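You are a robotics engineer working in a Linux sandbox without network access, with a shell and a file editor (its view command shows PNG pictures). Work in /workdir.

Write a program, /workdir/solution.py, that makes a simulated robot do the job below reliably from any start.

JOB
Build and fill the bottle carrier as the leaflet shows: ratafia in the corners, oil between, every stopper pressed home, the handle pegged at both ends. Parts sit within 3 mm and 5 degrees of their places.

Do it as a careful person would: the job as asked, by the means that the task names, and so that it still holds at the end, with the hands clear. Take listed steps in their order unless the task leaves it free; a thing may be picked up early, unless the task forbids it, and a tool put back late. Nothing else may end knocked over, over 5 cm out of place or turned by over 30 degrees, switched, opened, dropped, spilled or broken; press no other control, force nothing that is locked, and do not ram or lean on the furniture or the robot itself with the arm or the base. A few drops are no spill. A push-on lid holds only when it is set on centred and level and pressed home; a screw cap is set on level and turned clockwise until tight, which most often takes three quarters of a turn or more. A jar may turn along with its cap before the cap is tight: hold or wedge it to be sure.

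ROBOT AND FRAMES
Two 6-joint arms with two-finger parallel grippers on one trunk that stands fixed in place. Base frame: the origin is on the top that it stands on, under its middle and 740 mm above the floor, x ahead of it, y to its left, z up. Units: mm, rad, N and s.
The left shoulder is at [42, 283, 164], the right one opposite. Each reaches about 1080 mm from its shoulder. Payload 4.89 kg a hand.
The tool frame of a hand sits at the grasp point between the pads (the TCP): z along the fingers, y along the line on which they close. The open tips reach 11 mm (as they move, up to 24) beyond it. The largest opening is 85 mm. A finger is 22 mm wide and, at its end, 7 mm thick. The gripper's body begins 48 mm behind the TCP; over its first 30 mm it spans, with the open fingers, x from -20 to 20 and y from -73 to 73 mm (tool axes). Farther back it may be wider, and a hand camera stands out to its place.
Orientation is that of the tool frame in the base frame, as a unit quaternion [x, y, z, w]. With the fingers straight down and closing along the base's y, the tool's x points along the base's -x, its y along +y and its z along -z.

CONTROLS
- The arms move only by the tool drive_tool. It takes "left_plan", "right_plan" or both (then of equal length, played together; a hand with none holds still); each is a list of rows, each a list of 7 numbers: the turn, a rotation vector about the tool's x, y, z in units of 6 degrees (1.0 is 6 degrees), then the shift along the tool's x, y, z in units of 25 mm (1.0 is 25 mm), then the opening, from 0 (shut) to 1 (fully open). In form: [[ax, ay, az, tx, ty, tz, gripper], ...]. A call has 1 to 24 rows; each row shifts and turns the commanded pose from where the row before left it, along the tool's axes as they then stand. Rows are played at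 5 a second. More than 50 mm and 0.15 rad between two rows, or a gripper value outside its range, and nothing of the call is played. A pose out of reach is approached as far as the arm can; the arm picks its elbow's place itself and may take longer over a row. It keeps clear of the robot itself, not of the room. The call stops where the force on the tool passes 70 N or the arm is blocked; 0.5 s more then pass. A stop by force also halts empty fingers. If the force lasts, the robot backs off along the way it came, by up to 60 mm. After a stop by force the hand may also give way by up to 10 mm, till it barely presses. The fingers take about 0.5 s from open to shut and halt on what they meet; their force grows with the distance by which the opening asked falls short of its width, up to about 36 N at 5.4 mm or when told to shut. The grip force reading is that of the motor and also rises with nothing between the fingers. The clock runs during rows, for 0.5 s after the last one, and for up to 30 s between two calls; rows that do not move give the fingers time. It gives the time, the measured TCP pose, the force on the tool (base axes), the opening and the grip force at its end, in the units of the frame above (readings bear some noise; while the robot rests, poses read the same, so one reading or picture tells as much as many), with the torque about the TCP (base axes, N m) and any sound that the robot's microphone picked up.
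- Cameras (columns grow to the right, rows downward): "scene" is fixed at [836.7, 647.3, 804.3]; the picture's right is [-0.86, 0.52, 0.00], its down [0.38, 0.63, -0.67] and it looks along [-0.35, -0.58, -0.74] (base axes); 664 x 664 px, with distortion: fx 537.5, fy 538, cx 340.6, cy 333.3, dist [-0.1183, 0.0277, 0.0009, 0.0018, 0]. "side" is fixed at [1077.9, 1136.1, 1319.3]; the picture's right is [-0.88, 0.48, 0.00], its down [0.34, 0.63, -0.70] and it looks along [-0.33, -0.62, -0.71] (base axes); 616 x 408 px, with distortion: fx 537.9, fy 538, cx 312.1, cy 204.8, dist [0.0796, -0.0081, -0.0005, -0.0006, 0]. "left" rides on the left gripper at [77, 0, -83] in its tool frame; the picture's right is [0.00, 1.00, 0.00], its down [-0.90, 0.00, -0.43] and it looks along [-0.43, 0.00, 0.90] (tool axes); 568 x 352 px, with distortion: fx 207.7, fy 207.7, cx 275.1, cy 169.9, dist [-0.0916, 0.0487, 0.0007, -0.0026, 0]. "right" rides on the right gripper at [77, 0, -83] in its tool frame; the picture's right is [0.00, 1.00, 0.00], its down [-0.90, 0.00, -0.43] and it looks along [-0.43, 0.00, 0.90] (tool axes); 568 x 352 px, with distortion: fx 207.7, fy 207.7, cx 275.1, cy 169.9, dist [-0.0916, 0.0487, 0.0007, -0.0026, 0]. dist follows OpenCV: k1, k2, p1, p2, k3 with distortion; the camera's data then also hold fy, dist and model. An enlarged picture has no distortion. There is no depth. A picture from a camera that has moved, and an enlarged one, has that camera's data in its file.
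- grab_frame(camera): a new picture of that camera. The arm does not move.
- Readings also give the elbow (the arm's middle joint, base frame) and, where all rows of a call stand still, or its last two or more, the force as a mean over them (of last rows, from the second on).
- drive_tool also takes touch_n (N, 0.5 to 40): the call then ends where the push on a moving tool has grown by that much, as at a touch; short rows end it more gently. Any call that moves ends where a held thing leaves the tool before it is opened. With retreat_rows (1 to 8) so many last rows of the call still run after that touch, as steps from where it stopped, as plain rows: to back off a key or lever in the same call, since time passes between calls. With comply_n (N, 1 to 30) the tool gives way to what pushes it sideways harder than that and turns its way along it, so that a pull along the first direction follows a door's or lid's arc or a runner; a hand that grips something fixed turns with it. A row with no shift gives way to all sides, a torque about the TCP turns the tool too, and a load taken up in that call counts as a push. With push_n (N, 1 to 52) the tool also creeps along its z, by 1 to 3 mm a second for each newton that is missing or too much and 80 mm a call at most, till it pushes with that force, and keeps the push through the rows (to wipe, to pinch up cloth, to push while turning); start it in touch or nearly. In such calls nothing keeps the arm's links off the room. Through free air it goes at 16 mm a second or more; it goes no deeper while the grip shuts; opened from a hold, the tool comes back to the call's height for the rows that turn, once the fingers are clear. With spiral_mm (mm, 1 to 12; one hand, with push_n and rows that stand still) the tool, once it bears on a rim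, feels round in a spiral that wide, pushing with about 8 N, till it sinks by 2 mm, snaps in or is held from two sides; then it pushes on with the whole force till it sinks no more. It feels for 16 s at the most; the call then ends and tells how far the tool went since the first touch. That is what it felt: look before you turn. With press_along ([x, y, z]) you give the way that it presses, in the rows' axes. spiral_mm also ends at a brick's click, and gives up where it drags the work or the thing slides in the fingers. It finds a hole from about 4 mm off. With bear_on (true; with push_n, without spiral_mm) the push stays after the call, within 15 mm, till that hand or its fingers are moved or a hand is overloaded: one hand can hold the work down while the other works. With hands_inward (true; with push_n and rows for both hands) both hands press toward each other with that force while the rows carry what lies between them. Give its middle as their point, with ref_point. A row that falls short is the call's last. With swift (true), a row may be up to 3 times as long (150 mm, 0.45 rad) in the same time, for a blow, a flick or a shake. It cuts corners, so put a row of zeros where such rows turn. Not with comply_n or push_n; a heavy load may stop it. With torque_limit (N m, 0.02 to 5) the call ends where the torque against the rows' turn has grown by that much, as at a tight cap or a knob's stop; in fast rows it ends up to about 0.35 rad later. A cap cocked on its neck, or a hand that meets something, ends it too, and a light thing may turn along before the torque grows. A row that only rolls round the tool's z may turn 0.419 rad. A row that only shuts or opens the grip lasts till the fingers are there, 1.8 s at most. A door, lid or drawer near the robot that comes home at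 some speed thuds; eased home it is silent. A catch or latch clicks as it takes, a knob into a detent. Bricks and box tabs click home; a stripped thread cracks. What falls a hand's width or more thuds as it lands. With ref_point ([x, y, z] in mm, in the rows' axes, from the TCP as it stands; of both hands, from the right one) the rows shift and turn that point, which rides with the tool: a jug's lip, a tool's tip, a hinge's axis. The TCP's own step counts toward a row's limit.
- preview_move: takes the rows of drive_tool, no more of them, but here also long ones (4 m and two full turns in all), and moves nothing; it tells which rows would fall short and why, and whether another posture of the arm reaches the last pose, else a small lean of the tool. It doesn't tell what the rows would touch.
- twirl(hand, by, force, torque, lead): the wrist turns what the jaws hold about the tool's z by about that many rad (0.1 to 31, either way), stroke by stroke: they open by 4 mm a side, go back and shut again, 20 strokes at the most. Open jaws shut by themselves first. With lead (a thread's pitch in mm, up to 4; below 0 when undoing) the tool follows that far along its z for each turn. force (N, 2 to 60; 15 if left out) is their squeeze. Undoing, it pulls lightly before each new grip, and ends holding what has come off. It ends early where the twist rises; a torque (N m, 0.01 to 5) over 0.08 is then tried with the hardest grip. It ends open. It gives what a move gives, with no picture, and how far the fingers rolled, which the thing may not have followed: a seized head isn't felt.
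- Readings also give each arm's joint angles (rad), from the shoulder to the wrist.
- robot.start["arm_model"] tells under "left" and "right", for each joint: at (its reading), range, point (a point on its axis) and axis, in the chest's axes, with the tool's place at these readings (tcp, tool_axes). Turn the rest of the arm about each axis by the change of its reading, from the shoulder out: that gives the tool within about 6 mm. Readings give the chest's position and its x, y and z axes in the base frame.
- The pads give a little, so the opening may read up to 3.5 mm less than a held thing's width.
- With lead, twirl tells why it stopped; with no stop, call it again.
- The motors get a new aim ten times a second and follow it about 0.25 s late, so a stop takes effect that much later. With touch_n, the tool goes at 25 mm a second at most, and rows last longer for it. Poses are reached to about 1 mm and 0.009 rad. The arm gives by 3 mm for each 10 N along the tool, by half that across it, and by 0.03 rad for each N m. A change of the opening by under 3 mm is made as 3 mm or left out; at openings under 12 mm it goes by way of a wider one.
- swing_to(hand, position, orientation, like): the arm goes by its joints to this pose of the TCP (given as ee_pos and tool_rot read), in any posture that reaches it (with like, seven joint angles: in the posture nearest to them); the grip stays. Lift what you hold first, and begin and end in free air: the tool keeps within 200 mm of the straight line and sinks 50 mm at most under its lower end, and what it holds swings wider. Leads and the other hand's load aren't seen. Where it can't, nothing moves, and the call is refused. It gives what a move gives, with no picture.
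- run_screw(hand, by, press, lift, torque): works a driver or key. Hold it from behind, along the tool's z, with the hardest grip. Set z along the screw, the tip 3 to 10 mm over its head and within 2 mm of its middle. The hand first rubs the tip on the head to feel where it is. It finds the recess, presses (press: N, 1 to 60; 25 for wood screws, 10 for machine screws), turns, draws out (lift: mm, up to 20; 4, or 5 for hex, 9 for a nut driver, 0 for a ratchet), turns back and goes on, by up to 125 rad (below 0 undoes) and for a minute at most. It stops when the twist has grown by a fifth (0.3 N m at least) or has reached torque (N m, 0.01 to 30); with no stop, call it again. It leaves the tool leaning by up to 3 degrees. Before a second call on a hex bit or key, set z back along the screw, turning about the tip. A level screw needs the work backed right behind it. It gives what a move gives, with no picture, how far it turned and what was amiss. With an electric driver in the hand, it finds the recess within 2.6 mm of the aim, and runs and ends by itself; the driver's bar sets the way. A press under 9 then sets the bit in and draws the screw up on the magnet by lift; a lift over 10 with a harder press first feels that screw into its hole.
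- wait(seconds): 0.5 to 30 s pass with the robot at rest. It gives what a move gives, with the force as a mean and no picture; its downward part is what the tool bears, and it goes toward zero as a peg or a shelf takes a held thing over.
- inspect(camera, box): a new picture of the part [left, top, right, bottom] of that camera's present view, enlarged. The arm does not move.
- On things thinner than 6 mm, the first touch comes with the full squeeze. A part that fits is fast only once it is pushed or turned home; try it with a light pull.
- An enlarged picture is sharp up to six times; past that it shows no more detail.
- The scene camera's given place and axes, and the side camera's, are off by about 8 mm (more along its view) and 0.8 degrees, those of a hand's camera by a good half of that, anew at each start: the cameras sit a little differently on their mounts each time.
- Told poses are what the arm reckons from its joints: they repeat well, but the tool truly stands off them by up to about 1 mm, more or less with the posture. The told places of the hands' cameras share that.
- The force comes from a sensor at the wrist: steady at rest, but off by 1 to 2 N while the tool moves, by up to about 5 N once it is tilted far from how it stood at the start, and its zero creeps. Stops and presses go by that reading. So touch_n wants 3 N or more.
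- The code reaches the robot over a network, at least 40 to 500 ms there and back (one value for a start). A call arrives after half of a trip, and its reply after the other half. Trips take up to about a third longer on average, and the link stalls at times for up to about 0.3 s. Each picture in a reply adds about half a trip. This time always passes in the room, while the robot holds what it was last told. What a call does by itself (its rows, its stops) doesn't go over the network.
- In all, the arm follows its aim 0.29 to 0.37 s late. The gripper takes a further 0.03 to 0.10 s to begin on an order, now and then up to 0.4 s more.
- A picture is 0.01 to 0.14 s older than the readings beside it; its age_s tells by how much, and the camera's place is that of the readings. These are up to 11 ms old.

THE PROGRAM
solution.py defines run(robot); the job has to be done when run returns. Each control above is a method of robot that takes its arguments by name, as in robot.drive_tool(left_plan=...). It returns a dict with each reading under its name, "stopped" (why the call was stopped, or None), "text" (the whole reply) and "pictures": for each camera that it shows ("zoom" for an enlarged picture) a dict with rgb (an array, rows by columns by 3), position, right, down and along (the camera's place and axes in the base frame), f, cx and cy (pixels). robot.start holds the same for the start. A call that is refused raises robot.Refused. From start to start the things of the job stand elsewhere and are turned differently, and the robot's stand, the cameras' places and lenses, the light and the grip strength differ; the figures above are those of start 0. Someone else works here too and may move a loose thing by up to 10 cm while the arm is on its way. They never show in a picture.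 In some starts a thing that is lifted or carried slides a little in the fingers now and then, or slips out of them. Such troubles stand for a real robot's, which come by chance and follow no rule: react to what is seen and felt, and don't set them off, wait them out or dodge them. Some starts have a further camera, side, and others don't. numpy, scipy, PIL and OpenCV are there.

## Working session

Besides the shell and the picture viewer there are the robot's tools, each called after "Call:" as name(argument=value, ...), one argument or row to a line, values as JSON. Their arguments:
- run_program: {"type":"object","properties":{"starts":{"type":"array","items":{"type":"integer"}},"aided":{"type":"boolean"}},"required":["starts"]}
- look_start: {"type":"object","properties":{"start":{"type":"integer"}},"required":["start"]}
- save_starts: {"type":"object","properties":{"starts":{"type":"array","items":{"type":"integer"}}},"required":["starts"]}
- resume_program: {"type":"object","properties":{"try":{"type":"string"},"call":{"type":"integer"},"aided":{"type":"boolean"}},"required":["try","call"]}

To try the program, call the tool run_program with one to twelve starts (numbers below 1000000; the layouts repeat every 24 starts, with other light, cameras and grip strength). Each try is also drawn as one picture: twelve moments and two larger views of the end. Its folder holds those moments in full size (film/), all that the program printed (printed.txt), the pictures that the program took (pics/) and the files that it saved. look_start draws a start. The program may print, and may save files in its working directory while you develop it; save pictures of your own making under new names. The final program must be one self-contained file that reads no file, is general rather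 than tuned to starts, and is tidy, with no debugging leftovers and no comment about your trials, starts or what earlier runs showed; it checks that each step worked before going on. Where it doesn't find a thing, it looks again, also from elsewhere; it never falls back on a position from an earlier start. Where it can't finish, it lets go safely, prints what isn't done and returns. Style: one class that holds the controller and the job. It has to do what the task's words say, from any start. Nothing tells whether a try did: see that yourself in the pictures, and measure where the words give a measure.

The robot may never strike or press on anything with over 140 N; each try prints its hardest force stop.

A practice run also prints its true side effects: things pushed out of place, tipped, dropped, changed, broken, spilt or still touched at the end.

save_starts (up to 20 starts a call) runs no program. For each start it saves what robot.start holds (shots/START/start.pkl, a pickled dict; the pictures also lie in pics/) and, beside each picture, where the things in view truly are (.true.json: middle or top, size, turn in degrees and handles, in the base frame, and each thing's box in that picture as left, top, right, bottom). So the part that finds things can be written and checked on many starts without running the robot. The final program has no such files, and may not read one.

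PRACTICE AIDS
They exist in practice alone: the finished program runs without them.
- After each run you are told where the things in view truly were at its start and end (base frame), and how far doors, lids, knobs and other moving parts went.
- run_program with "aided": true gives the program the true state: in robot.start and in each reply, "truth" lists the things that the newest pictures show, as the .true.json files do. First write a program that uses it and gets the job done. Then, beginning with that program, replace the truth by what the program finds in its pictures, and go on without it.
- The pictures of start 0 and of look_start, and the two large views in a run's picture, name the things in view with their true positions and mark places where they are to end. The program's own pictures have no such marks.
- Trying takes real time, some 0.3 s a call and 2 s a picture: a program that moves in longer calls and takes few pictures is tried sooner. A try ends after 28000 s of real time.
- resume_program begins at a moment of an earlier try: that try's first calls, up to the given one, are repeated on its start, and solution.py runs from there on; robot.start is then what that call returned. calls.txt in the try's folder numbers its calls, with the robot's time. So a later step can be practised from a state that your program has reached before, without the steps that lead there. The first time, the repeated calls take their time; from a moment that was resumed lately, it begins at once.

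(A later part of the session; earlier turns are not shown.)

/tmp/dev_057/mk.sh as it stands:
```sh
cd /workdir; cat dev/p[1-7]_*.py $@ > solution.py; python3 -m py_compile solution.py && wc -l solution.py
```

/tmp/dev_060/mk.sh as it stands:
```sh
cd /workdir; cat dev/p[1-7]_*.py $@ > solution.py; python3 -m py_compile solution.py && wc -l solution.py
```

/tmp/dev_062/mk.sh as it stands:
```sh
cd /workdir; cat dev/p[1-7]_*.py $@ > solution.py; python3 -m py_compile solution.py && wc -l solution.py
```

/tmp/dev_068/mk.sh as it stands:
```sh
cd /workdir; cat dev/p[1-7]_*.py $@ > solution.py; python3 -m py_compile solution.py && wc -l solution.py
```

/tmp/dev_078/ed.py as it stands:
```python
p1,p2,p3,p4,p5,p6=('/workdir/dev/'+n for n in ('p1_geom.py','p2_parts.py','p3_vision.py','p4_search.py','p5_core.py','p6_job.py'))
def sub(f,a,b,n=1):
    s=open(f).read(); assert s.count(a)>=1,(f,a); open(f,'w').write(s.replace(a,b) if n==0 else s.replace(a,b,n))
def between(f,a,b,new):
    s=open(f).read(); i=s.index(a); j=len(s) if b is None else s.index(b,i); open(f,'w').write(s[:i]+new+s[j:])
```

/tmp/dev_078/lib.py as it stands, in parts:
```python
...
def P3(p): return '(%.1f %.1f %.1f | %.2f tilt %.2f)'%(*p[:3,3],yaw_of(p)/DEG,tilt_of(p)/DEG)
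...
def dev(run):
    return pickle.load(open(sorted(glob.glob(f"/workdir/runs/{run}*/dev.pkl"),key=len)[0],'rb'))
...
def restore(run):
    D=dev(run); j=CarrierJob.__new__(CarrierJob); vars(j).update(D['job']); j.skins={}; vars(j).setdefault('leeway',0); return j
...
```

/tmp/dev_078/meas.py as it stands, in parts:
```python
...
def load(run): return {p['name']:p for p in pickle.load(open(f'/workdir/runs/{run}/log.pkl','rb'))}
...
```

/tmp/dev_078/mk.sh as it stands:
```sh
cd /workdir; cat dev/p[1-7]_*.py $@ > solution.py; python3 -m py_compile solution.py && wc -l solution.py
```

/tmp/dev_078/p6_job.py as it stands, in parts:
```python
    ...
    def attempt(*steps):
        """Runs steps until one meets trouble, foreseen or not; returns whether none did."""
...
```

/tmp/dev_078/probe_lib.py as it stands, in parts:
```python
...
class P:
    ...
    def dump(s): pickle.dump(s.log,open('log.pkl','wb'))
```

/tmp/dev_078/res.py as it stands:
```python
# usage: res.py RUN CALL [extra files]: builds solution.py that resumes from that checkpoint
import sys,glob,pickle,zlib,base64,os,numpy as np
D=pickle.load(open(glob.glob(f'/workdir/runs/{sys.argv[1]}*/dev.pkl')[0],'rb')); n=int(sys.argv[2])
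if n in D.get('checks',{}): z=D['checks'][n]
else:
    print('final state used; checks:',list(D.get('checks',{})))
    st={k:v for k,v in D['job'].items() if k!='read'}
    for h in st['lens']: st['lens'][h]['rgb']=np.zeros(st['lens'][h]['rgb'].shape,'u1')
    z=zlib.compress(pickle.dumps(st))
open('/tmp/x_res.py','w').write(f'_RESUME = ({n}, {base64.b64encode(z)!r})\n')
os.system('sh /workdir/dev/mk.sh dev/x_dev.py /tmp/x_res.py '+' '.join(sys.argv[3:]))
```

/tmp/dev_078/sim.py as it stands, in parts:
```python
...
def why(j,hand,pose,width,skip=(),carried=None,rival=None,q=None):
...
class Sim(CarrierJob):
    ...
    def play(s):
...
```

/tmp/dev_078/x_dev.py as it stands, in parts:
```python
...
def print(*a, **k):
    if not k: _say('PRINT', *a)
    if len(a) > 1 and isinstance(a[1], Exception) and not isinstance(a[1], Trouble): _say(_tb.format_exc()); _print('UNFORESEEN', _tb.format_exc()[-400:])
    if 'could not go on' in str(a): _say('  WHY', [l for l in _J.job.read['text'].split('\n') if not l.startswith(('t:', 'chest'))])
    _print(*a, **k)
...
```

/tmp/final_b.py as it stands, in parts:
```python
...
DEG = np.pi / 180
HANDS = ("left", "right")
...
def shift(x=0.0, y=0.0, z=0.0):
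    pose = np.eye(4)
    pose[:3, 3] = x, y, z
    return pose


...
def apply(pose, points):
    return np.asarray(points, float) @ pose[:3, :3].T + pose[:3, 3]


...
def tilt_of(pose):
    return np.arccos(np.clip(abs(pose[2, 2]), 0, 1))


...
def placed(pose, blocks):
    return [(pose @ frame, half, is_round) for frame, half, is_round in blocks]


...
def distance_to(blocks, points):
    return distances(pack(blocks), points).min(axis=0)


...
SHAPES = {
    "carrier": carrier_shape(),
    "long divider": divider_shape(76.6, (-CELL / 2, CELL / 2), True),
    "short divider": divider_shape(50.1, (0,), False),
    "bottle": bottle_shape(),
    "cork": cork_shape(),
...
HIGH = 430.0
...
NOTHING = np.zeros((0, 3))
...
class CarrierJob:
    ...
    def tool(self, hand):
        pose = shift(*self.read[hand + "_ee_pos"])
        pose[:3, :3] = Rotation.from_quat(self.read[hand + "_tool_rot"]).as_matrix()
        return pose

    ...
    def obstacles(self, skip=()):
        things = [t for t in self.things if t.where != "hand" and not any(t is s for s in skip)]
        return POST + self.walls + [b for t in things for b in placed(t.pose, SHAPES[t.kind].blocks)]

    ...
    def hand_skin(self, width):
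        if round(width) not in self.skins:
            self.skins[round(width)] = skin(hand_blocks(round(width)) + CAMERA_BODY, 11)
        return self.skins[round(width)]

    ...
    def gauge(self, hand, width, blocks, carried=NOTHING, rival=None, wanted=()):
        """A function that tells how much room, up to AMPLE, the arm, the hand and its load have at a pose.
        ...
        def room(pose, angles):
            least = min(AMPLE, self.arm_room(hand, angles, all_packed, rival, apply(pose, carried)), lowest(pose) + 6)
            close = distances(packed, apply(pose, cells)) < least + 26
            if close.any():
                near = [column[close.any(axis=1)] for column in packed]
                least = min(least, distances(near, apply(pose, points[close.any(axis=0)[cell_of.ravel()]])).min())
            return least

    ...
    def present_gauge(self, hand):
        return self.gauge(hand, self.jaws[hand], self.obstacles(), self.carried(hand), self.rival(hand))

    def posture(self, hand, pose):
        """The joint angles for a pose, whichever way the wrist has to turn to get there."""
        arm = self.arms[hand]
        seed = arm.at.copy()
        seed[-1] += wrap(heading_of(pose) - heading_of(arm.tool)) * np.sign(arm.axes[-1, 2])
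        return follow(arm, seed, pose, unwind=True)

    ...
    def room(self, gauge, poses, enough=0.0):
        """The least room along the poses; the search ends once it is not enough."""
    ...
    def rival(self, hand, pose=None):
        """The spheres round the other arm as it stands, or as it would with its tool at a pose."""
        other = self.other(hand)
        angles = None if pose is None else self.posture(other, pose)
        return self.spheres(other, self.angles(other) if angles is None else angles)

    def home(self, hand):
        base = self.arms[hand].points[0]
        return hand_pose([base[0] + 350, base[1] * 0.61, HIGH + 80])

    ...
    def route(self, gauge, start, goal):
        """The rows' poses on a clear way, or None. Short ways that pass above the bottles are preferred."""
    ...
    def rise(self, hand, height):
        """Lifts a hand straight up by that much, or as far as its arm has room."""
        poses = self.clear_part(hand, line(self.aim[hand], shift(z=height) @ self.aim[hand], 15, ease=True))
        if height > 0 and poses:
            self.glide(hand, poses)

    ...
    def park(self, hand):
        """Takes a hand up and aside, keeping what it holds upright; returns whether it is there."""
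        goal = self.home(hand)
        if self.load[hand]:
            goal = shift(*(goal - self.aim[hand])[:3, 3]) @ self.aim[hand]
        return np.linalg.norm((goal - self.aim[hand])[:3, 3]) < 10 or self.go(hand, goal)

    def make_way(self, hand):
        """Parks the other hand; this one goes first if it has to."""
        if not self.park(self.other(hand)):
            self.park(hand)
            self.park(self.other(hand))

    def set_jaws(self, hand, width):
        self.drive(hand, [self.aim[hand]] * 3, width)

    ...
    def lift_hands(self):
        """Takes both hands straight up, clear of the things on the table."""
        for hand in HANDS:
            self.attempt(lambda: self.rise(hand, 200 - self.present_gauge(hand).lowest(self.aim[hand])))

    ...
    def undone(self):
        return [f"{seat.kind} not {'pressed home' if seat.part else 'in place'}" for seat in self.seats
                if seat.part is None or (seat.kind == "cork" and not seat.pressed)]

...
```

```bash
cd /workdir; sed -n 1336,1400p solution.py; echo ...; sed -n 1560,1692p solution.py; echo ...;  sed -n 1885,1935p solution.py
```

```text
    def set_jaws(self, hand, width):
        self.drive(hand, [self.aim[hand]] * 3, width)

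    def settle(self, hand, goal, tolerance=0.6, tip=(0, 0, 0), back=Z):
        """Corrects the aim until a point of the tool really stands as it would at the goal.

        The joints stick on small steps, so each correction comes in anew from a little way back.
        """
        for _ in range(4):
            miss = apply(goal, tip) - apply(self.tool(hand), tip)
            twist = step_of(inv(self.tool(hand)) @ goal)[3:]
            twist *= abs(twist) > np.array([0.45, 0.45, 0.22]) * DEG
            if np.linalg.norm(miss - 0.7 * back * (back @ miss)) < tolerance and not twist.any():
                return
            gain = 1.0 if np.linalg.norm(miss) > 1.5 else 0.7
            aim = shift(*miss * gain) @ self.aim[hand] @ shift(*tip) @ turn(twist * 0.8) @ shift(*-np.array(tip))
            if self.drive(hand, line(self.aim[hand], shift(*back * 5) @ aim, 10, 0.05) + [shift(*back * 2) @ aim, aim, aim]):
                raise Trouble(f"the {hand} hand was stopped while it was aiming")

    def feel(self, hand, way, force, pace=4.0):
        """Moves by the way (base axes) until the push has grown by the force; returns whether it did."""
        poses = self.clear_part(hand, line(self.aim[hand], shift(*way) @ self.aim[hand], pace))
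        return self.drive(hand, poses, touch_n=force) is not None

    def push(self, hand, poses, force, **options):
        """Plays the poses while the hand pushes down with the force."""
        self.drive(hand, poses, push_n=force, press_along=(-self.aim[hand][2, :3]).tolist(), **options)
        self.aim[hand] = self.tool(hand)

    def spiral(self, hand):
        """Pushes down lightly and feels round until the held part sinks in."""
        self.push(hand, [self.aim[hand]] * 3, 8, spiral_mm=3)

    def weigh(self, hand):
        """What the hand bears at rest."""
        self.drive(hand, [self.aim[hand]] * 7)
        return -self.read.get(hand + "_mean force", self.force(hand))[2]

    # ------------------------------------------------------------ looking

    def camera(self, hand):
        return self.tool(hand) @ self.mount[hand]

    def snap(self, hand, box):
        """An enlarged picture of a part of the hand camera's view."""
        picture = self.call("inspect", camera=hand, box=[int(round(v)) for v in box])["pictures"]["zoom"]
        told = camera_pose(picture)
        self.told_mount[hand].append(inv(self.tool(hand)) @ told)
        usual = CAMERA @ nudge(np.median([step_of(inv(CAMERA) @ m) for m in self.told_mount[hand]], axis=0))
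        tool = told @ inv(usual)
        blockers = placed(tool, hand_blocks(self.width(hand) - 2.4 * bool(self.load[hand])))
        blockers += placed(self.tool(self.other(hand)), hand_blocks(self.width(self.other(hand))) + CAMERA_BODY)
        for side in HANDS:
            upper = np.flatnonzero(self.arms[side].links <= 1)[::2]
            middles, radii = self.spheres(side, self.angles(side))
            blockers += [(shift(*middles[k]), np.full(3, 0.85 * radii[k]), False) for k in upper]
        view = make_view(picture, tool @ self.mount[hand], blockers)
        view.hand, view.tool = hand, tool
        return view

    def look(self, hand, points, border=8.0):
        """A picture that just holds the points, with a border (mm) round them."""
        lens = self.lens[hand]
        local = apply(inv(self.camera(hand)), points)
...
        view = self.look(hand, apply(thing.pose, part.skin), 12)
        if askew(thing.pose):
            span, lying = np.array([6, 6, 0, 0, 0, 5 * DEG]), shift(*-apply(thing.pose, part.skin.mean(axis=0))) @ thing.pose
        for play in (0, 1.5):
            result = fit(reframed(part, lying), thing.pose @ inv(lying), [view], span + np.eye(6)[2] * play,
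                         blockers=self.in_the_way(thing))
            if result.share > {"bottle": 0.35, "carrier": 0.45}.get(thing.kind, 0.55) and result.count >= 20:
                pose = result.pose @ lying
                return self.place(thing, shift(z=(thing.pose - pose)[2, 3]) @ pose)
        self.lose(thing)
        raise Trouble(f"the {thing.kind} is not where it should be")

    def measure_grip(self, hand, views):
        """Fits the held part to pictures; that it has slid in the fingers is believed only on good evidence."""
        thing, tool = self.load[hand], self.tool(hand)
        across = thing.grip[1, :3] * np.copysign(1, thing.grip[1, 1])
        square = turn(unit(np.cross(Y, across)) * np.arccos(min(across[1], 1)))
        part, span = reframed(SHAPES[thing.kind], inv(square)), HANDLING[thing.kind].held
        pinch = apply(inv(thing.grip @ square), [0, 0, tip_reach(self.width(hand)) - 10])
        best = None
        for wider in (0.3, 1, 2.5):
            if wider <= 1 or best.share < 0.55:
                result = fit(part, tool @ thing.grip @ square, views, span * [wider, 1, wider, 1, wider, 1], pinch,
                             self.obstacles(), 2500 * max(wider, 1) ** 2)
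                best = result if best is None or result.share > best.share + 0.08 else best
        if best.share < 0.45 or best.count < 20:
            raise Trouble(f"the {thing.kind} was not seen in the fingers")
        thing.grip = inv(tool) @ best.pose @ inv(square)

    # ------------------------------------------------------------ taking

    def planning_gauge(self, hand, width, skip, carried=NOTHING, wanted=()):
        """A gauge for work that is done with the other hand parked."""
        return self.gauge(hand, width, self.obstacles(skip), carried, self.rival(hand, self.home(self.other(hand))), wanted)

    def ease_of(self, gauge, pose, way):
        """How good a pose is, with the straight way from it: ample room first, then a natural posture."""
        if pose[2, 2] > -np.cos(62 * DEG) or gauge.lowest(pose) < 0:
            return -np.inf
        poses = [shift(*way * t) @ pose for t in (0, 0.25, 0.6, 1)]
        room = self.room(gauge, poses, 1.0)
        if room <= 1.0 or any(unlike(at, bar) < 45 for at in poses for bar in self.barred[gauge.hand]):
            return -np.inf
        base, wrist = abs(self.posture(gauge.hand, pose)[[0, -1]])
        return 10 * min(room, 14) ** 0.5 - 1.5 * wrist - 8 * base - 40 * max(wrist - 2.75, 0) - 14 * tilt_of(pose)

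    def holds(self, things, hands, grasps=None, pose=None):
        """The ways to take one of the things, where it is or at the pose; the easiest first."""
        found = []
        for thing, hand in ((thing, hand) for thing in things for hand in hands):
            place, ways = thing.pose if pose is None else pose, grasps or HANDLING[thing.kind].grasps
            gauges = {opening: self.planning_gauge(hand, opening, [thing], wanted=placed(place, SHAPES[thing.kind].blocks))
                      for opening in {grasp.opening for grasp in ways}}
            for grasp in (grasp for grasp in ways if askew(place) or not grasp.roofed):
                gauge, at = gauges[grasp.opening], place @ grasp.pose
                way = way_out(place, at) * LIFT
                found.append(Bag(ease=self.ease_of(gauge, at, way) - grasp.flaw, hand=hand, thing=thing, grasp=grasp,
                                 grip=inv(grasp.pose), gauge=gauge, lifted=shift(*way) @ at))
        return sorted((hold for hold in found if hold.ease > -np.inf), key=lambda hold: -hold.ease)

    def can_fetch(self, hold):
        return self.route(hold.gauge, self.home(hold.hand), hold.lifted) is not None

    def can_bring(self, hold, *stops):
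        """Whether the hand has a way along the stops with the thing in it."""
        gauge = self.planning_gauge(hold.hand, hold.grasp.thick, [hold.thing], apply(hold.grip, SHAPES[hold.thing.kind].skin))
        return all(self.route(gauge, a, b) for a, b in zip((hold.lifted,) + stops, stops) if not np.allclose(a, b))

    def best_target(self, hold, seat):
        """The ease of the best way round in which a held part is brought into its seat, and that place."""
        way, pose = HANDLING[seat.kind], self.carrier.pose @ seat.pose
        skip = [hold.thing, self.bottle_under(seat) if seat.kind == "cork" else None]
        gauge = self.planning_gauge(hold.hand, hold.grasp.thick + 8, skip)
        options = [(self.ease_of(gauge, pose @ spin @ inv(hold.grip), pose[:3, :3] @ way.entry), spin) for spin in way.turns]
        for ease, spin in sorted(options, key=lambda option: -option[0])[:3]:
            stops = [pose @ shift(*off) @ spin @ inv(hold.grip) for off in (way.lookout, way.entry)]
            if ease > -np.inf and self.can_bring(hold, *stops):
                return ease, seat.pose @ spin
        return -np.inf, None

    def bottle_under(self, seat):
        return next(s.part for s in self.seats if s.kind == "bottle" and apart(s.pose, seat.pose) < 1)

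    def suiting(self, seat):
        return [thing for thing in self.all_of(seat.kind, "table") if thing.oil == seat.oil]

    def choose(self, seat, things, pose=None):
        """The hold on one of the things that serves a seat best, or None."""
        def serves(hold):
            hold.ease += self.best_target(hold, seat)[0]
            return hold.ease > -np.inf and self.can_fetch(hold)

        holds = filter(serves, self.holds(things, HANDS, pose=pose))
        return max(islice(holds, 3), key=lambda hold: hold.ease, default=None)

    def pick(self, hold):
        """Looks at a thing once more, takes it and lifts it clear."""
        hand, thing, grasp = hold.hand, hold.thing, hold.grasp
        self.make_way(hand)
        if self.jaws[hand] != grasp.opening:
            self.set_jaws(hand, grasp.opening)
        higher = [shift(z=(HANDLING[thing.kind].hover - LIFT) * share) @ hold.lifted for share in (1, 0.5)]
        if not any(self.room(hold.gauge, [hold.lifted, pose]) > 4 and self.go(hand, pose) for pose in higher):
            self.travel(hand, hold.lifted)
        self.measure(hand, thing)
        self.grab(hand, thing, grasp)
        self.move(hand, shift(*way_out(thing.pose, self.aim[hand]) * LIFT) @ self.aim[hand], pace=12)

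    def grab(self, hand, thing, grasp):
        """Lowers the open fingers round a thing and shuts them."""
        goal = thing.pose @ grasp.pose
        way = way_out(thing.pose, goal) * 32
        self.move(hand, shift(*way) @ goal)
        self.settle(hand, shift(*way) @ goal, 0.8)
        if self.feel(hand, -way, 6, 5):
            raise Trouble(f"the fingers met something on the way to the {thing.kind}")
        self.settle(hand, goal, 0.8)
        grip = inv(self.tool(hand)) @ thing.pose
        self.set_jaws(hand, 0)
        if not -4.2 < self.width(hand) - grasp.thick < 2.5:
            self.set_jaws(hand, grasp.opening)
            raise Trouble(f"the fingers did not close on the {thing.kind}")
        thing.grasp, thing.grip = grasp, shift(y=-(grip @ grasp.pose)[1, 3]) @ grip
        thing.where, self.load[hand] = "hand", thing

    def let_go(self, hand, where, width, back):
        """Opens the fingers and draws them back."""
        thing, self.load[hand] = self.load[hand], None
        thing.where = where
        self.place(thing, self.tool(hand) @ thing.grip)
        self.set_jaws(hand, width)
        self.move(hand, shift(*back) @ self.aim[hand], pace=15)

...
            seen = fit(shape, self.carrier.pose, [view], span, (0, 0, RIM), self.in_the_way(self.carrier))
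            if seen.share > 0.4 and seen.count > 60:
                view.pose = self.carrier.pose @ inv(seen.pose) @ view.pose
                views.append(view)
        self.measure_grip(hand, views)

    def over(self, hand, target, way):
        """The tool's pose that holds the part that way (base axes) off its place in the carrier."""
        return shift(*way) @ self.carrier.pose @ target @ inv(self.load[hand].grip)

    def short_of(self, hand, target, back=Z):
        """How far the held part still is from its place."""
        return back @ (self.tool(hand) @ self.load[hand].grip - self.carrier.pose @ target)[:3, 3]

    def slide_in(self, hand, target, back, depth, slack, offsets, tip=(0, 0, 0), remedy=None):
        """Moves the held part against the direction back until it bears on its seat; returns whether it does.

        Where it catches, the remedy is tried; failing that, it draws back and tries the next offset.
        """
        across = unit(np.cross(back, (self.carrier.pose @ target)[:3, 1]))
        short = lambda: self.short_of(hand, target, back)
        for first, second in offsets:
            goal = self.over(hand, target, back * (depth + 3) + across * first + np.cross(back, across) * second)
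            self.move(hand, goal, pace=8)
            self.settle(hand, goal, 0.4, apply(self.load[hand].grip, tip), back)
            touched = self.feel(hand, -back * 8, 4, 1.5) and short() > depth - 3
            touched = touched or self.feel(hand, -back * (short() + 6), 6, min(4, depth / 8))
            if remedy and short() > 3:
                remedy()
            if touched and -3.5 < short() < slack:
                return True
            self.move(hand, shift(*back * (depth + 7 - short())) @ self.aim[hand], pace=10)
            if not touched:
                break
        return False

    def approach(self, hand, seat, target):
        """Brings the held part to where it starts into its seat, after a look at the carrier from above the bottles."""
        way = HANDLING[seat.kind]
        off = lambda vector: self.over(hand, target, (self.carrier.pose @ seat.pose)[:3, :3] @ vector)
        self.travel(hand, off(way.lookout))
        if not np.allclose(way.lookout, way.entry):
            self.measure_carrier(hand)
            self.travel(hand, off(way.entry), touch_n=7)

    def rocking(self, hand, target, rise):
        """Poses that rock the held board to and fro in its own plane and lift it by that much."""
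        pivot = self.carrier.pose @ target @ shift(z=RIM - 10 - target[2, 3])
        return [shift(z=rise * t) @ pivot @ turn(Y * 5 * DEG * np.sin(2 * np.pi * t)) @ inv(pivot) @ self.aim[hand]
                for t in np.arange(1, 25) / 24]
```

```bash
cd /workdir; sh dev/mk.sh && cmp solution.py /tmp/final_b.py && echo "parts = final"; sh dev/mk.sh dev/x_dev.py; cat dev/lib.py | head -30; tail -8 dev/sim.py | cut -c1-300; nproc
```

```text
2160 solution.py
parts = final
2250 solution.py
import pickle,sys,time,glob,json
sys.path.insert(0,"/workdir/dev")
for _f in sorted(glob.glob('/workdir/dev/p[1-4]_*.py')): exec(compile(open(_f).read(),_f,'exec'))
_s=open('/workdir/dev/meas.py').read(); exec(_s[_s.index('from mont'):].replace('def edges(','def edges0(').replace('def ray(','def ray0('))
def draw(view,items,z=1,gamma=.8):
    im=cv2.resize((255*(view.rgb[:,:,::-1]/255.)**gamma).astype('u1'),None,fx=z,fy=z,interpolation=cv2.INTER_CUBIC)
    for it in items:
        part,pose=it[:2]; m=match(part,pose,view,2,it[2] if len(it)>2 else ())
        for p,f,o in zip(project(view,apply(pose,m.points)),m.found,m.offset):
            cv2.circle(im,tuple(np.round((p+.5)*z-.5).astype(int).tolist()),1 if z>1.5 else 0,(0,255,0) if f and abs(o)<1.2 else (255,0,255),-1)
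    return im
def P3(p): return '(%.1f %.1f %.1f | %.2f tilt %.2f)'%(*p[:3,3],yaw_of(p)/DEG,tilt_of(p)/DEG)
exec(compile(''.join(open(f).read() for f in sorted(glob.glob('/workdir/dev/p[5-7]_*.py'))),'p5','exec'))
def fake(s):
    return CarrierJob(Bag(start=start(s)))
def views_of(run,mounts=None,pre=''):
    out=[]
    for p in pickle.load(open(f'/workdir/runs/{run}/log.pkl','rb')):
        if not p['name'].startswith(pre): continue
        m=mounts[p['hand']] if mounts else CAMERA
        v=Bag(rgb=cv2.imdecode(p['png'],1),pose=p['tool']@m,f=p['f'],centre=p['centre'],blockers=placed(p['tool'],hand_blocks(max(p['width'],0))),slopes={},hand=p['hand'],tool=p['tool'],name=p['name'],width=p['width'])
        out.append(v)
    return out
from lay import things as truth_of
S8=[0,1,2,10,11,13,15,21]
def survey_views(s):
    M=pickle.load(open('/tmp/mounts.pkl','rb'))
    return views_of(f'008_start{s}',{h:M[s,h][0] for h in HANDS},'survey')

def dev(run):
        print(s.n,err or 'ok','least %.0f rows %d cpu %.0f'%(s.least,s.rows,time.process_time()-t),s.notes,flush=True)
        return s
def _one(n): Sim(n,'v' in sys.argv).play()
if __name__=='__main__' and sys.argv[0].endswith('sim.py'):
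    ns=[int(a) for a in sys.argv[1:] if a.isdigit()] or list(range(24))
    import multiprocessing as mp
    cv2.setNumThreads(1)
    with mp.Pool(2) as p: p.map(_one,ns,1)
2
```

Call:
run_program(
  starts=[233,247],
)

```text
start 233: the program ran to its end; ended at 1349 s after 531 calls; force stops 0; side effects: none; picture: runs/081_start233/film.png
truly, at the start (base frame, mm): wooden bottle carrier middle [381.0, -17.0, 29.0], turned 102.0 degrees; long divider middle [329.0, -278.0, 37.0], turned 106.0 degrees; short divider middle [415.0, -253.0, 37.0], turned 106.0 degrees; short divider middle [372.0, -266.0, 37.0], turned 106.0 degrees; small ratafia bottle middle [558.0, -157.0, 63.0], turned 88.0 degrees; small oil bottle middle [596.0, -241.0, 63.0], turned 53.0 degrees; small ratafia bottle middle [491.0, -301.0, 63.0], turned 81.0 degrees; small ratafia bottle middle [431.0, 153.0, 63.0], turned 117.0 degrees; small oil bottle middle [471.0, 276.0, 63.0], turned 119.0 degrees; small ratafia bottle middle [595.0, 179.0, 63.0], turned 93.0 degrees; carrier handle middle [370.0, 392.0, 100.0], turned -170.0 degrees; handle peg middle [516.0, -37.0, 9.0], turned -107.0 degrees; handle peg middle [549.0, 113.0, 9.0], turned -174.0 degrees; cork stopper middle [310.0, 190.0, 21.0], turned 61.0 degrees; cork stopper middle [333.0, 232.0, 21.0], turned 61.0 degrees; cork stopper middle [356.0, 274.0, 21.0], turned 61.0 degrees
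truly, at the end (base frame, mm): wooden bottle carrier middle [359.0, 23.0, 29.0], turned 102.0 degrees; long divider middle [359.0, 23.0, 31.0], turned -78.0 degrees; short divider middle [365.0, -3.0, 31.0], turned 12.0 degrees; short divider middle [353.0, 49.0, 31.0], turned -168.0 degrees; small ratafia bottle middle [345.0, -35.0, 69.0], turned 70.0 degrees; small oil bottle middle [385.0, 29.0, 69.0], turned 65.0 degrees; small ratafia bottle middle [396.0, -24.0, 69.0], turned -148.0 degrees; small ratafia bottle middle [373.0, 81.0, 69.0], turned 158.0 degrees; small oil bottle middle [333.0, 18.0, 69.0], turned 70.0 degrees; small ratafia bottle middle [323.0, 70.0, 69.0], turned 45.0 degrees; carrier handle middle [359.0, 23.0, 100.0], turned 102.0 degrees; handle peg middle [339.0, 121.0, 35.0], turned 102.0 degrees; handle peg middle [379.0, -74.0, 35.0], turned -78.0 degrees; cork stopper middle [396.0, -24.0, 132.0], turned 73.0 degrees; cork stopper middle [373.0, 81.0, 132.0], turned 13.0 degrees; cork stopper middle [333.0, 18.0, 132.0], turned 13.0 degrees
The carrier is built and filled.

start 247: the program ran to its end; ended at 1502 s after 583 calls; force stops 0; side effects: none; picture: runs/081_start247/film.png
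truly, at the start (base frame, mm): wooden bottle carrier middle [420.0, 2.0, 29.0], turned 88.0 degrees; long divider middle [317.0, -179.0, 37.0], turned 82.0 degrees; short divider middle [406.0, -192.0, 37.0], turned 82.0 degrees; short divider middle [361.0, -186.0, 37.0], turned 82.0 degrees; small ratafia bottle middle [491.0, -163.0, 63.0], turned 72.0 degrees; small oil bottle middle [517.0, -265.0, 63.0], turned -166.0 degrees; small ratafia bottle middle [399.0, -360.0, 63.0], turned 88.0 degrees; small ratafia bottle middle [452.0, 177.0, 63.0], turned 106.0 degrees; small oil bottle middle [465.0, 250.0, 63.0], turned 109.0 degrees; small ratafia bottle middle [599.0, 193.0, 63.0], turned 91.0 degrees; carrier handle middle [509.0, 380.0, 100.0], turned 146.0 degrees; handle peg middle [520.0, -87.0, 9.0], turned -76.0 degrees; handle peg middle [605.0, -6.0, 9.0], turned 115.0 degrees; cork stopper middle [333.0, 155.0, 21.0], turned 81.0 degrees; cork stopper middle [341.0, 202.0, 21.0], turned 81.0 degrees; cork stopper middle [348.0, 249.0, 21.0], turned 81.0 degrees
truly, at the end (base frame, mm): wooden bottle carrier middle [417.0, 0.0, 29.0], turned 78.0 degrees; long divider middle [417.0, 0.0, 31.0], turned 78.0 degrees; short divider middle [422.0, 26.0, 31.0], turned -12.0 degrees; short divider middle [412.0, -26.0, 31.0], turned -12.0 degrees; small ratafia bottle middle [380.0, -46.0, 69.0], turned 84.0 degrees; small oil bottle middle [442.0, -4.0, 69.0], turned -148.0 degrees; small ratafia bottle middle [432.0, -57.0, 69.0], turned -135.0 degrees; small ratafia bottle middle [455.0, 46.0, 69.0], turned 5.0 degrees; small oil bottle middle [390.0, 6.0, 69.0], turned 67.0 degrees; small ratafia bottle middle [401.0, 58.0, 69.0], turned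 19.0 degrees; carrier handle middle [417.0, 0.0, 100.0], turned 78.0 degrees; handle peg middle [397.0, -97.0, 35.0], turned -102.0 degrees; handle peg middle [437.0, 97.0, 35.0], turned 78.0 degrees; cork stopper middle [455.0, 46.0, 132.0], turned 39.0 degrees; cork stopper middle [401.0, 58.0, 132.0], turned -20.0 degrees; cork stopper middle [442.0, -4.0, 132.0], turned 129.0 degrees
Trouble: the bottle slipped out of the fingers
The carrier is built and filled.
```

```bash
cd /workdir; for s in 233 247; do tail -8 runs/081_start$s/log.txt | cut -c1-200; echo; done; tail -12 dev/lib.py; cat > /tmp/endp.py <<'E'
exec(open('/workdir/dev/sim.py').read().split("def _one")[0])
for run in sys.argv[1:]:
    D=pickle.load(open(f'/workdir/runs/{run}/dev.pkl','rb'))
    j=CarrierJob.__new__(CarrierJob); vars(j).update(D['job'],skins={})
    for h in HANDS:
        print(run,h,P3(j.tool(h)),'tilt',tilt_of(j.tool(h))/DEG,'jaws',j.jaws[h],why(j,h,j.aim[h],j.jaws[h],rival=j.rival(h)))
        if j.tool(h)[2,3]<300:
            for z in (0,10,20,45,80,120,160):
                p=shift(z=z)@j.aim[h]; print('  up',z,'%.1f'%j.present_gauge(h).room(p,j.posture(h,p)),why(j,h,p,j.jaws[h],rival=j.rival(h)))
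E
python3 /tmp/endp.py 081_start233 081_start247
```

```text
1331.2 #524   settle [0.5 0.3 -0.6] [-0.58 -0.22 0.01] [-0.20 0.29 -0.09]
1333.5 #525   drive left {'touch_n': 4} w None -> 18.0 (388.8 -116.9 55.9|-77.7 t23.7) F [1.8 -1.4 1.6]  
1336.4 #526   drive left {'touch_n': 6} w None -> 18.0 (385.1 -99.6 55.9|-77.7 t23.4) F [2.1 -0.9 1.5] stopped in row 9 (left hand): TOUC 
1336.4 #526   slide_in True short -1.02
1341.5 #528   drive left {} w 30 -> 30.0 (384.5 -96.8 55.8|-77.7 t23.1) F [2.1 -1.4 1.3]  
1343.7 #529 CHECK
1346.9 #530 CHECK
1348.4 #531 PRINT The carrier is built and filled.

1476.3 #574   settle [-0.0 0.2 0.6][-0.4 -0.4 -0.8][-0.0 -0.2 0.4] [-0.36 0.54 0.24] [-0.09 0.18 0.00]
1478.6 #575   drive left {'touch_n': 4} w None -> 18.0 (387.4 -138.9 54.0|-102.7 t24.7) F [-0.4 -0.4 -2.4]  
1481.4 #576   drive left {'touch_n': 6} w None -> 18.0 (391.1 -123.0 54.0|-102.6 t24.4) F [-0.3 -0.1 -1.2] stopped in row 9 (left hand): TOUC 
1481.4 #576   slide_in True short -0.10
1486.7 #578   drive left {} w 30 -> 29.9 (391.4 -120.8 54.8|-102.6 t24.0) F [-0.1 -0.7 -1.8]  
1488.9 #579 CHECK
1492.4 #580 CHECK
1501.5 #583 PRINT The carrier is built and filled.

            im=draw(dview(D,i,pose),[(SHAPES.get(f['kind'],MOUTH),f['guess' if guess else 'pose'],f['blockers'])],z); cv2.putText(im,f'fit{k} v{i}',(4,14),0,.5,(0,255,255)); ims.append(im)
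    mont(ims,cols)

def restore(run):
    D=dev(run); j=CarrierJob.__new__(CarrierJob); vars(j).update(D['job']); j.skins={}; vars(j).setdefault('leeway',0); return j
def checkpoint(run,n):
    import zlib
    D=dev(run); j=CarrierJob.__new__(CarrierJob); vars(j).update(pickle.loads(zlib.decompress(D['checks'][n]))); j.skins={}; vars(j).setdefault('leeway',0)
    j.read={}
    for h in HANDS:
        j.read.update({h+'_ee_pos':j.aim[h][:3,3],h+'_tool_rot':Rotation.from_matrix(j.aim[h][:3,:3]).as_quat(),h+'_width':j.jaws[h],h+'_joint angles':j.posture(h,j.aim[h])})
    return j
081_start233 left (389.7 -119.4 191.9 | -77.69 tilt 23.09) tilt 23.090708869340244 jaws 30 q0.88/0.58/2.7 rival -1
  up 0 -0.7 q0.88/0.58/2.7 rival -1
  up 10 -10.6 q0.88/0.57/2.7 rival -11
  up 20 -20.6 q0.88/0.57/2.7 rival -21
  up 45 -45.3 q0.88/0.56/2.7 rival -45
  up 80 -77.8 q0.88/0.56/2.7 rival -78
  up 120 -71.8 q0.88/0.57/2.7 rival -72
  up 160 -95.3 q0.88/0.59/2.7 rival -95
081_start233 right (408.8 -256.3 510.5 | 179.89 tilt 0.16) tilt 0.16205674783793844 jaws 85.0 q0.08/-0.21/0.1 rival -1
081_start247 left (411.9 256.7 509.7 | 179.77 tilt 0.11) tilt 0.11459129163426914 jaws 30 q0.08/-0.21/0.1 
081_start247 right (411.0 -255.9 510.9 | -179.66 tilt 0.26) tilt 0.25623293553192766 jaws 85.0 q0.08/-0.21/0.1 
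```

```bash
cd /workdir; grep -n "self.park\|make_way\|lift_hands" dev/p[56]_*.py; grep -n "def survey" -A32 dev/p[56]_*.py | cut -d- -f3- | cut -c1-150; grep -n "^def walls" -A12 dev/p*.py | cut -c1-170; grep -n "^POST" -B2 -A3 dev/p*.py | cut -c1-170
cat > /tmp/wide.py <<'E'
exec(open('/workdir/dev/sim.py').read().split("def _one")[0])
j=restore('081_start233')
for off in [(0,-100,0),(0,-150,50),(0,-200,80),(0,-150,120),(0,0,150),(-50,-200,100),(0,-250,100)]:
    g=shift(*off)@j.home('right')
    r=j.route(j.present_gauge('right'),j.aim['right'],g)
    G=j.gauge('left',30,j.obstacles(),NOTHING,j.rival('left',g))
    r2=j.route(G,j.aim['left'],j.home('left'))
    print(off,r and len(r),r2 and len(r2),j.posture('right',g).round(2))
E
python3 /tmp/wide.py
```

```text
dev/p5_core.py:315:            self.make_way(hand)
dev/p5_core.py:326:    def make_way(self, hand):
dev/p5_core.py:328:        if not self.park(self.other(hand)):
dev/p5_core.py:329:            self.park(hand)
dev/p5_core.py:330:            self.park(self.other(hand))
dev/p6_job.py:9:            self.make_way(hand)
dev/p6_job.py:15:            self.park(hand)
dev/p6_job.py:84:                self.make_way(hand)
dev/p6_job.py:90:                self.park(hand)
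dev/p6_job.py:239:        self.make_way(hand)
dev/p6_job.py:636:            self.make_way(hand)
dev/p6_job.py:690:    def lift_hands(self):
dev/p6_job.py:707:                self.lift_hands()
dev/p6_job.py:728:        while not self.attempt(self.lift_hands, self.survey, self.build):
dev/p6_job.py:733:                self.attempt(self.lift_hands, self.put_back)
dev/p6_job.py:734:        if not self.attempt(self.lift_hands, self.put_back):
dev/p6_job.py:735:            self.attempt(self.lift_hands, self.lay_aside)
dev/p6_job.py:736:        self.attempt(self.lift_hands, *(lambda hand=hand: self.park(hand) for hand in HANDS))
dev/p6_job.py:107:    def survey(self):
        """Looks the whole table over, and again from other places if something is missing."""
        first = self.carrier is None
        pad_views = [] if first else None
        views = self.scan([(430, 265, h) for h in (120, 0, -120)] + [(440, 130, h) for h in (-179, -60, 60)], pad_views)
        calibrated = not first or self.calibrate_cameras(views, pad_views)
        if calibrated and not self.upset and self.take_stock(views, 0.2):
            return
        x = 330 if self.carrier is None else np.clip(self.carrier.pose[0, 3] + 70, 270, 540)
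        views += self.scan([(x, 110, h) for h in (90, -30, -150)] + [(x, 260, h) for h in (-170, -50, 70)])
        if calibrated or self.calibrate_cameras(views, pad_views):
            self.take_stock(views, 0.11 if first else 0.2)
        if self.carrier is None:
            raise Trouble("the carrier or the leaflet was not found")
        for kind in LOOSE:
            if self.missing(kind):
                self.hunt(kind, views)

    def place(self, thing, pose):
        """Notes a thing's new pose; what sits in the carrier goes with it."""
        for inside in self.things if thing is self.carrier else ():
            if inside.where == "carrier":
                inside.pose = pose @ inv(thing.pose) @ inside.pose
        thing.pose = pose

    def in_the_way(self, thing):
        """The blocks that may hide a thing."""
        held = [b for hand in HANDS if self.load[hand] and self.load[hand] is not thing
                for b in placed(self.tool(hand) @ self.load[hand].grip, SHAPES[self.load[hand].kind].blocks)]
        return self.obstacles(skip=[thing]) + held

    def measure(self, hand, thing):
        """Fits a thing to a close picture; it must be about where it was expected, and lie the same way up."""
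dev/p2_parts.py:120:def walls(table_front, window_behind):
dev/p2_parts.py-121-    """The window wall with its sill and the side wall. The robot has the window in its back, or across the table."""
dev/p2_parts.py-122-    blocks = [block(-500, -218, -900, 900, 0, 1200), block(-300, -117, -900, 900, 0, 300),
dev/p2_parts.py-123-              block(-300, -107, -900, 900, 245, 305), block(-400, 900, -1100, -860, 0, 1200)]
dev/p2_parts.py-124-    return placed(shift(np.clip(table_front - 703, -48, 0)) if window_behind else flat(618, 0, np.pi), blocks)
dev/p2_parts.py-125-
dev/p2_parts.py-126-
dev/p2_parts.py-127-def tip_reach(width):
dev/p2_parts.py-128-    """How far the fingertips stand beyond the TCP."""
dev/p2_parts.py-129-    return 24.3 - 57.15 + np.sqrt(57.15 ** 2 - (width / 2 - 6.5) ** 2)
dev/p2_parts.py-130-
dev/p2_parts.py-131-
dev/p2_parts.py-132-def hand_blocks(width):
dev/p2_parts.py-114-# ---------------------------------------------------------------- the robot
dev/p2_parts.py-115-
dev/p2_parts.py:116:POST = [drum(54, 0, 50), drum(32, 50, 100), block(-115, 64, -30, 30, 82, 118)] + placed(
dev/p2_parts.py-117-    shift(z=110) @ turn(Y * -15 * DEG), [block(-32, 32, -32, 32, 0, 700)])
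dev/p2_parts.py-118-
dev/p2_parts.py-119-
(0, -100, 0) None 23 [-0.21 -0.28  0.    1.38  1.09  1.57 -0.21]
(0, -150, 50) None 23 [-0.35 -0.23  0.    1.19  0.96  1.57 -0.35]
(0, -200, 80) None 23 [-0.49 -0.18  0.    1.06  0.88  1.57 -0.49]
(0, -150, 120) None 23 [-0.35 -0.11  0.    0.86  0.76  1.57 -0.35]
(0, 0, 150) 7 23 [0.08 0.06 0.   0.58 0.64 1.57 0.08]
(-50, -200, 100) None 23 [-0.58 -0.25  0.    1.04  0.79  1.57 -0.58]
(0, -250, 100) None 23 [-0.62 -0.13  0.    0.95  0.83  1.57 -0.62]
```

```bash
cd /workdir; cat > /tmp/endsim.py <<'E'
exec(open('/workdir/dev/sim.py').read().split("def _one")[0])
import io,contextlib,multiprocessing as mp
def one(n):
    s=Sim(n)
    with contextlib.redirect_stdout(io.StringIO()) as o: s.play()
    s.lift_hands(); [s.park(h) for h in HANDS]
    d={h:np.linalg.norm((s.home(h)-s.aim[h])[:3,3]) for h in HANDS}
    print(n,o.getvalue().split()[1],'undone',len(s.undone()),{h:(round(d[h]),round(s.aim[h][2,3])) for h in HANDS if d[h]>10},flush=True)
    if max(d.values())>10:
        pickle.dump({k:v for k,v in vars(s).items() if k not in('robot','skins','tb','loc')},open(f'/tmp/stuck_{n}.pkl','wb'))
cv2.setNumThreads(1)
with mp.Pool(2) as p: p.map(one,[int(a) for a in sys.argv[1:]],1)
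E
export OMP_NUM_THREADS=1 OPENBLAS_NUM_THREADS=1; timeout 570 python3 /tmp/endsim.py $(seq 0 23)
```

```text
1 ok undone 0 {}
0 ok undone 0 {}
2 ok undone 0 {}
3 ok undone 0 {}
4 ok undone 0 {}
5 ok undone 0 {}
6 ok undone 0 {}
7 ok undone 0 {'left': (498, 205)}
9 ok undone 0 {}
```

```bash
cd /workdir; cp -r dev /tmp/dev_b; python3 - <<'E'
exec(open('/workdir/dev/ed.py').read())
between(p5,'    def make_way(self, hand):','    def set_jaws(', '''    def make_way(self, hand):
        """Parks the other hand; this one goes first if it has to, and higher still if the other is caught under it."""
        other = self.other(hand)
        if not self.park(other):
            self.park(hand)
            if not self.park(other):
                self.rise(hand, 150)
                self.park(other)

''')
sub(p6,'''        self.attempt(self.lift_hands, *(lambda hand=hand: self.park(hand) for hand in HANDS))
        print("Not done: " + "; ".join(self.undone()) if self.undone() else "The carrier is built and filled.")
''','''        self.attempt(self.lift_hands, *(lambda hand=hand: self.make_way(hand) for hand in HANDS))
        lacking = self.undone() + [f"{hand} hand not drawn clear" for hand in HANDS if self.tool(hand)[2, 3] < HIGH]
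        print("Not done: " + "; ".join(lacking) if lacking else "The carrier is built and filled.")
''')
E
sed -n 1,18p dev/p6_job.py; sed -n 78,92p dev/p6_job.py
cat > /tmp/wide2.py <<'E'
exec(open('/workdir/dev/sim.py').read().split("def _one")[0])
def go(s):
    s.notes=[]; s.least=99; s.rows=0; s.target=None; s.v=False; s.skins={}
    for h in HANDS:
        pts=apply(s.tool(h),s.hand_skin(s.jaws[h]))
        print(' before',h,P3(s.tool(h)),'gap to carrier %.0f'%distance_to([b for t in s.things if t.where=='carrier' or t is s.carrier for b in placed(t.pose,SHAPES[t.kind].blocks)],pts).min())
    s.lift_hands(); [s.make_way(h) for h in HANDS]
    print(' after',[P3(s.tool(h)) for h in HANDS],s.notes,'least %.0f'%s.least)
s=Sim.__new__(Sim); vars(s).update(vars(restore('081_start233'))); s.read=dict(s.read); go(s)
s=Sim.__new__(Sim); vars(s).update(pickle.load(open('/tmp/stuck_7.pkl','rb'))); go(s)
E
python3 /tmp/wide2.py; python3 dev/res.py 081_start233 529
```

```text
    # ------------------------------------------------------------ finding the things

    def scan(self, spots_and_headings, pad_views=None):
        """Wide pictures from high above the table, by each empty hand in turn on its own side."""
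        views = []
        for hand, side in zip(HANDS, SIDES):
            if self.load[hand]:
                continue
            self.make_way(hand)
            for x, y, heading in spots_and_headings:
                if self.go(hand, hand_pose([x, side * y, HIGH], side * heading * DEG), OPEN):
                    views.append(self.snap(hand, WIDE_BOX))
                    if pad_views is not None and y > 200:
                        pad_views.append(self.snap(hand, PADS_BOX))
            self.park(hand)
        return views

    def calibrate_cameras(self, views, pad_views):

    def look_round(self, points, border):
        """Close pictures of the points, with a border, from all the sides that a free hand gets to."""
        middle, views = points.mean(axis=0), []
        for hand in sorted(HANDS, key=lambda h: np.linalg.norm(self.arms[h].points[0] - middle)):
            if len(views) < 3 and not self.load[hand]:
                self.make_way(hand)
                gauge = self.present_gauge(hand)
                for heading in np.arange(-150, 180, 60) * DEG:
                    poses = (self.facing(hand, middle, 340, heading, lean * DEG) for lean in (24, 12, 0))
                    if any(self.room(gauge, [pose]) > 15 and self.go(hand, pose, OPEN) for pose in poses):
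                        views.append(self.look(hand, points, border))
                self.park(hand)
        return views

 before left (389.7 -119.4 191.9 | -77.69 tilt 23.09) gap to carrier 29
 before right (408.8 -256.3 510.5 | 179.89 tilt 0.16) gap to carrier 340
 after ['(410.1 256.1 510.0 | -180.00 tilt 0.00)', '(409.6 -256.3 660.2 | 179.97 tilt 0.05)'] [] least 7
 before left (390.8 -137.7 205.3 | -101.54 tilt 24.00) gap to carrier 30
 before right (409.9 -256.3 510.0 | 180.00 tilt 0.00) gap to carrier 332
 after ['(410.1 256.1 510.0 | 180.00 tilt 0.00)', '(409.9 -256.3 510.0 | 180.00 tilt 0.00)'] [] least 8
2255 solution.py
```

Call:
resume_program(
  try="081_start233",
  call=529,
)

```text
start 233: the program ran to its end; ended at 1359 s after 4 calls; force stops 0; side effects: none; picture: runs/082_start233/film.png
truly, at the start (base frame, mm): wooden bottle carrier middle [381.0, -17.0, 29.0], turned 102.0 degrees; long divider middle [329.0, -278.0, 37.0], turned 106.0 degrees; short divider middle [415.0, -253.0, 37.0], turned 106.0 degrees; short divider middle [372.0, -266.0, 37.0], turned 106.0 degrees; small ratafia bottle middle [558.0, -157.0, 63.0], turned 88.0 degrees; small oil bottle middle [596.0, -241.0, 63.0], turned 53.0 degrees; small ratafia bottle middle [491.0, -301.0, 63.0], turned 81.0 degrees; small ratafia bottle middle [431.0, 153.0, 63.0], turned 117.0 degrees; small oil bottle middle [471.0, 276.0, 63.0], turned 119.0 degrees; small ratafia bottle middle [595.0, 179.0, 63.0], turned 93.0 degrees; carrier handle middle [370.0, 392.0, 100.0], turned -170.0 degrees; handle peg middle [516.0, -37.0, 9.0], turned -107.0 degrees; handle peg middle [549.0, 113.0, 9.0], turned -174.0 degrees; cork stopper middle [310.0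, 190.0, 21.0], turned 61.0 degrees; cork stopper middle [333.0, 232.0, 21.0], turned 61.0 degrees; cork stopper middle [356.0, 274.0, 21.0], turned 61.0 degrees
truly, at the end (base frame, mm): wooden bottle carrier middle [359.0, 23.0, 29.0], turned 102.0 degrees; long divider middle [359.0, 23.0, 31.0], turned -78.0 degrees; short divider middle [365.0, -3.0, 31.0], turned 12.0 degrees; short divider middle [353.0, 49.0, 31.0], turned -168.0 degrees; small ratafia bottle middle [345.0, -35.0, 69.0], turned 70.0 degrees; small oil bottle middle [385.0, 29.0, 69.0], turned 65.0 degrees; small ratafia bottle middle [396.0, -24.0, 69.0], turned -148.0 degrees; small ratafia bottle middle [373.0, 81.0, 69.0], turned 158.0 degrees; small oil bottle middle [333.0, 18.0, 69.0], turned 70.0 degrees; small ratafia bottle middle [323.0, 70.0, 69.0], turned 45.0 degrees; carrier handle middle [359.0, 23.0, 100.0], turned 102.0 degrees; handle peg middle [339.0, 121.0, 35.0], turned 102.0 degrees; handle peg middle [379.0, -74.0, 35.0], turned -78.0 degrees; cork stopper middle [396.0, -24.0, 132.0], turned 73.0 degrees; cork stopper middle [373.0, 81.0, 132.0], turned 13.0 degrees; cork stopper middle [333.0, 18.0, 132.0], turned 13.0 degrees
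The carrier is built and filled.
```

View /workdir/runs/082_start233/film.png

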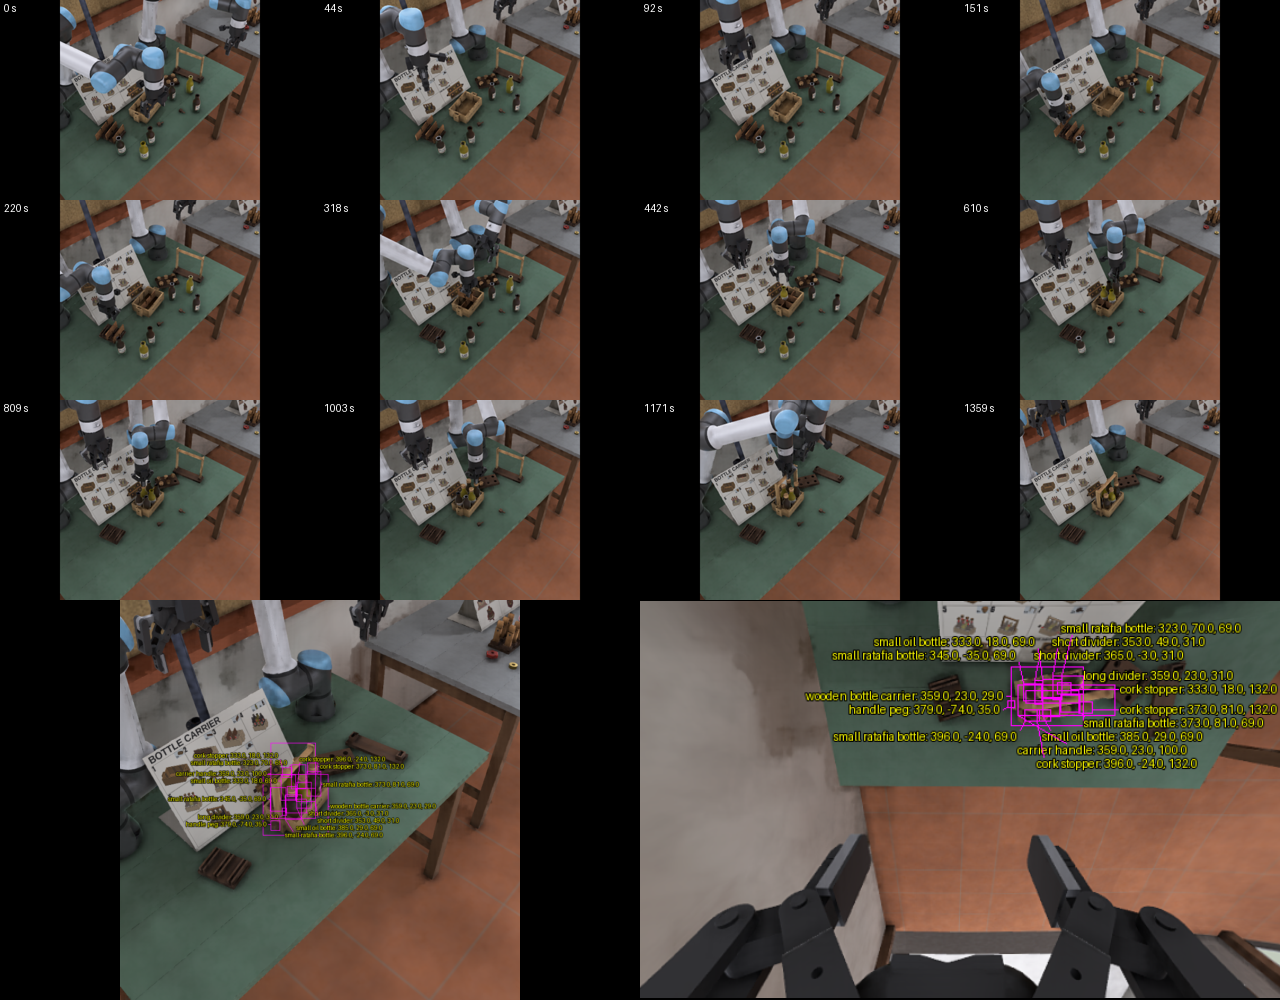

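```bash
cd /workdir; sh dev/mk.sh; diff /tmp/final_b.py solution.py; cp solution.py /tmp/final_c.py; awk 'length>130' solution.py | wc -l
```

```text
2164 solution.py
1332,1333c1332,1334
<         """Parks the other hand; this one goes first if it has to."""
<         if not self.park(self.other(hand)):
---
>         """Parks the other hand; this one goes first if it has to, and higher still if the other is caught under it."""
>         other = self.other(hand)
>         if not self.park(other):
1335c1336,1338
<             self.park(self.other(hand))
---
>             if not self.park(other):
>                 self.rise(hand, 150)
>                 self.park(other)
2155,2156c2158,2160
<         self.attempt(self.lift_hands, *(lambda hand=hand: self.park(hand) for hand in HANDS))
<         print("Not done: " + "; ".join(self.undone()) if self.undone() else "The carrier is built and filled.")
---
>         self.attempt(self.lift_hands, *(lambda hand=hand: self.make_way(hand) for hand in HANDS))
>         lacking = self.undone() + [f"{hand} hand not drawn clear" for hand in HANDS if self.tool(hand)[2, 3] < HIGH]
>         print("Not done: " + "; ".join(lacking) if lacking else "The carrier is built and filled.")
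0
```

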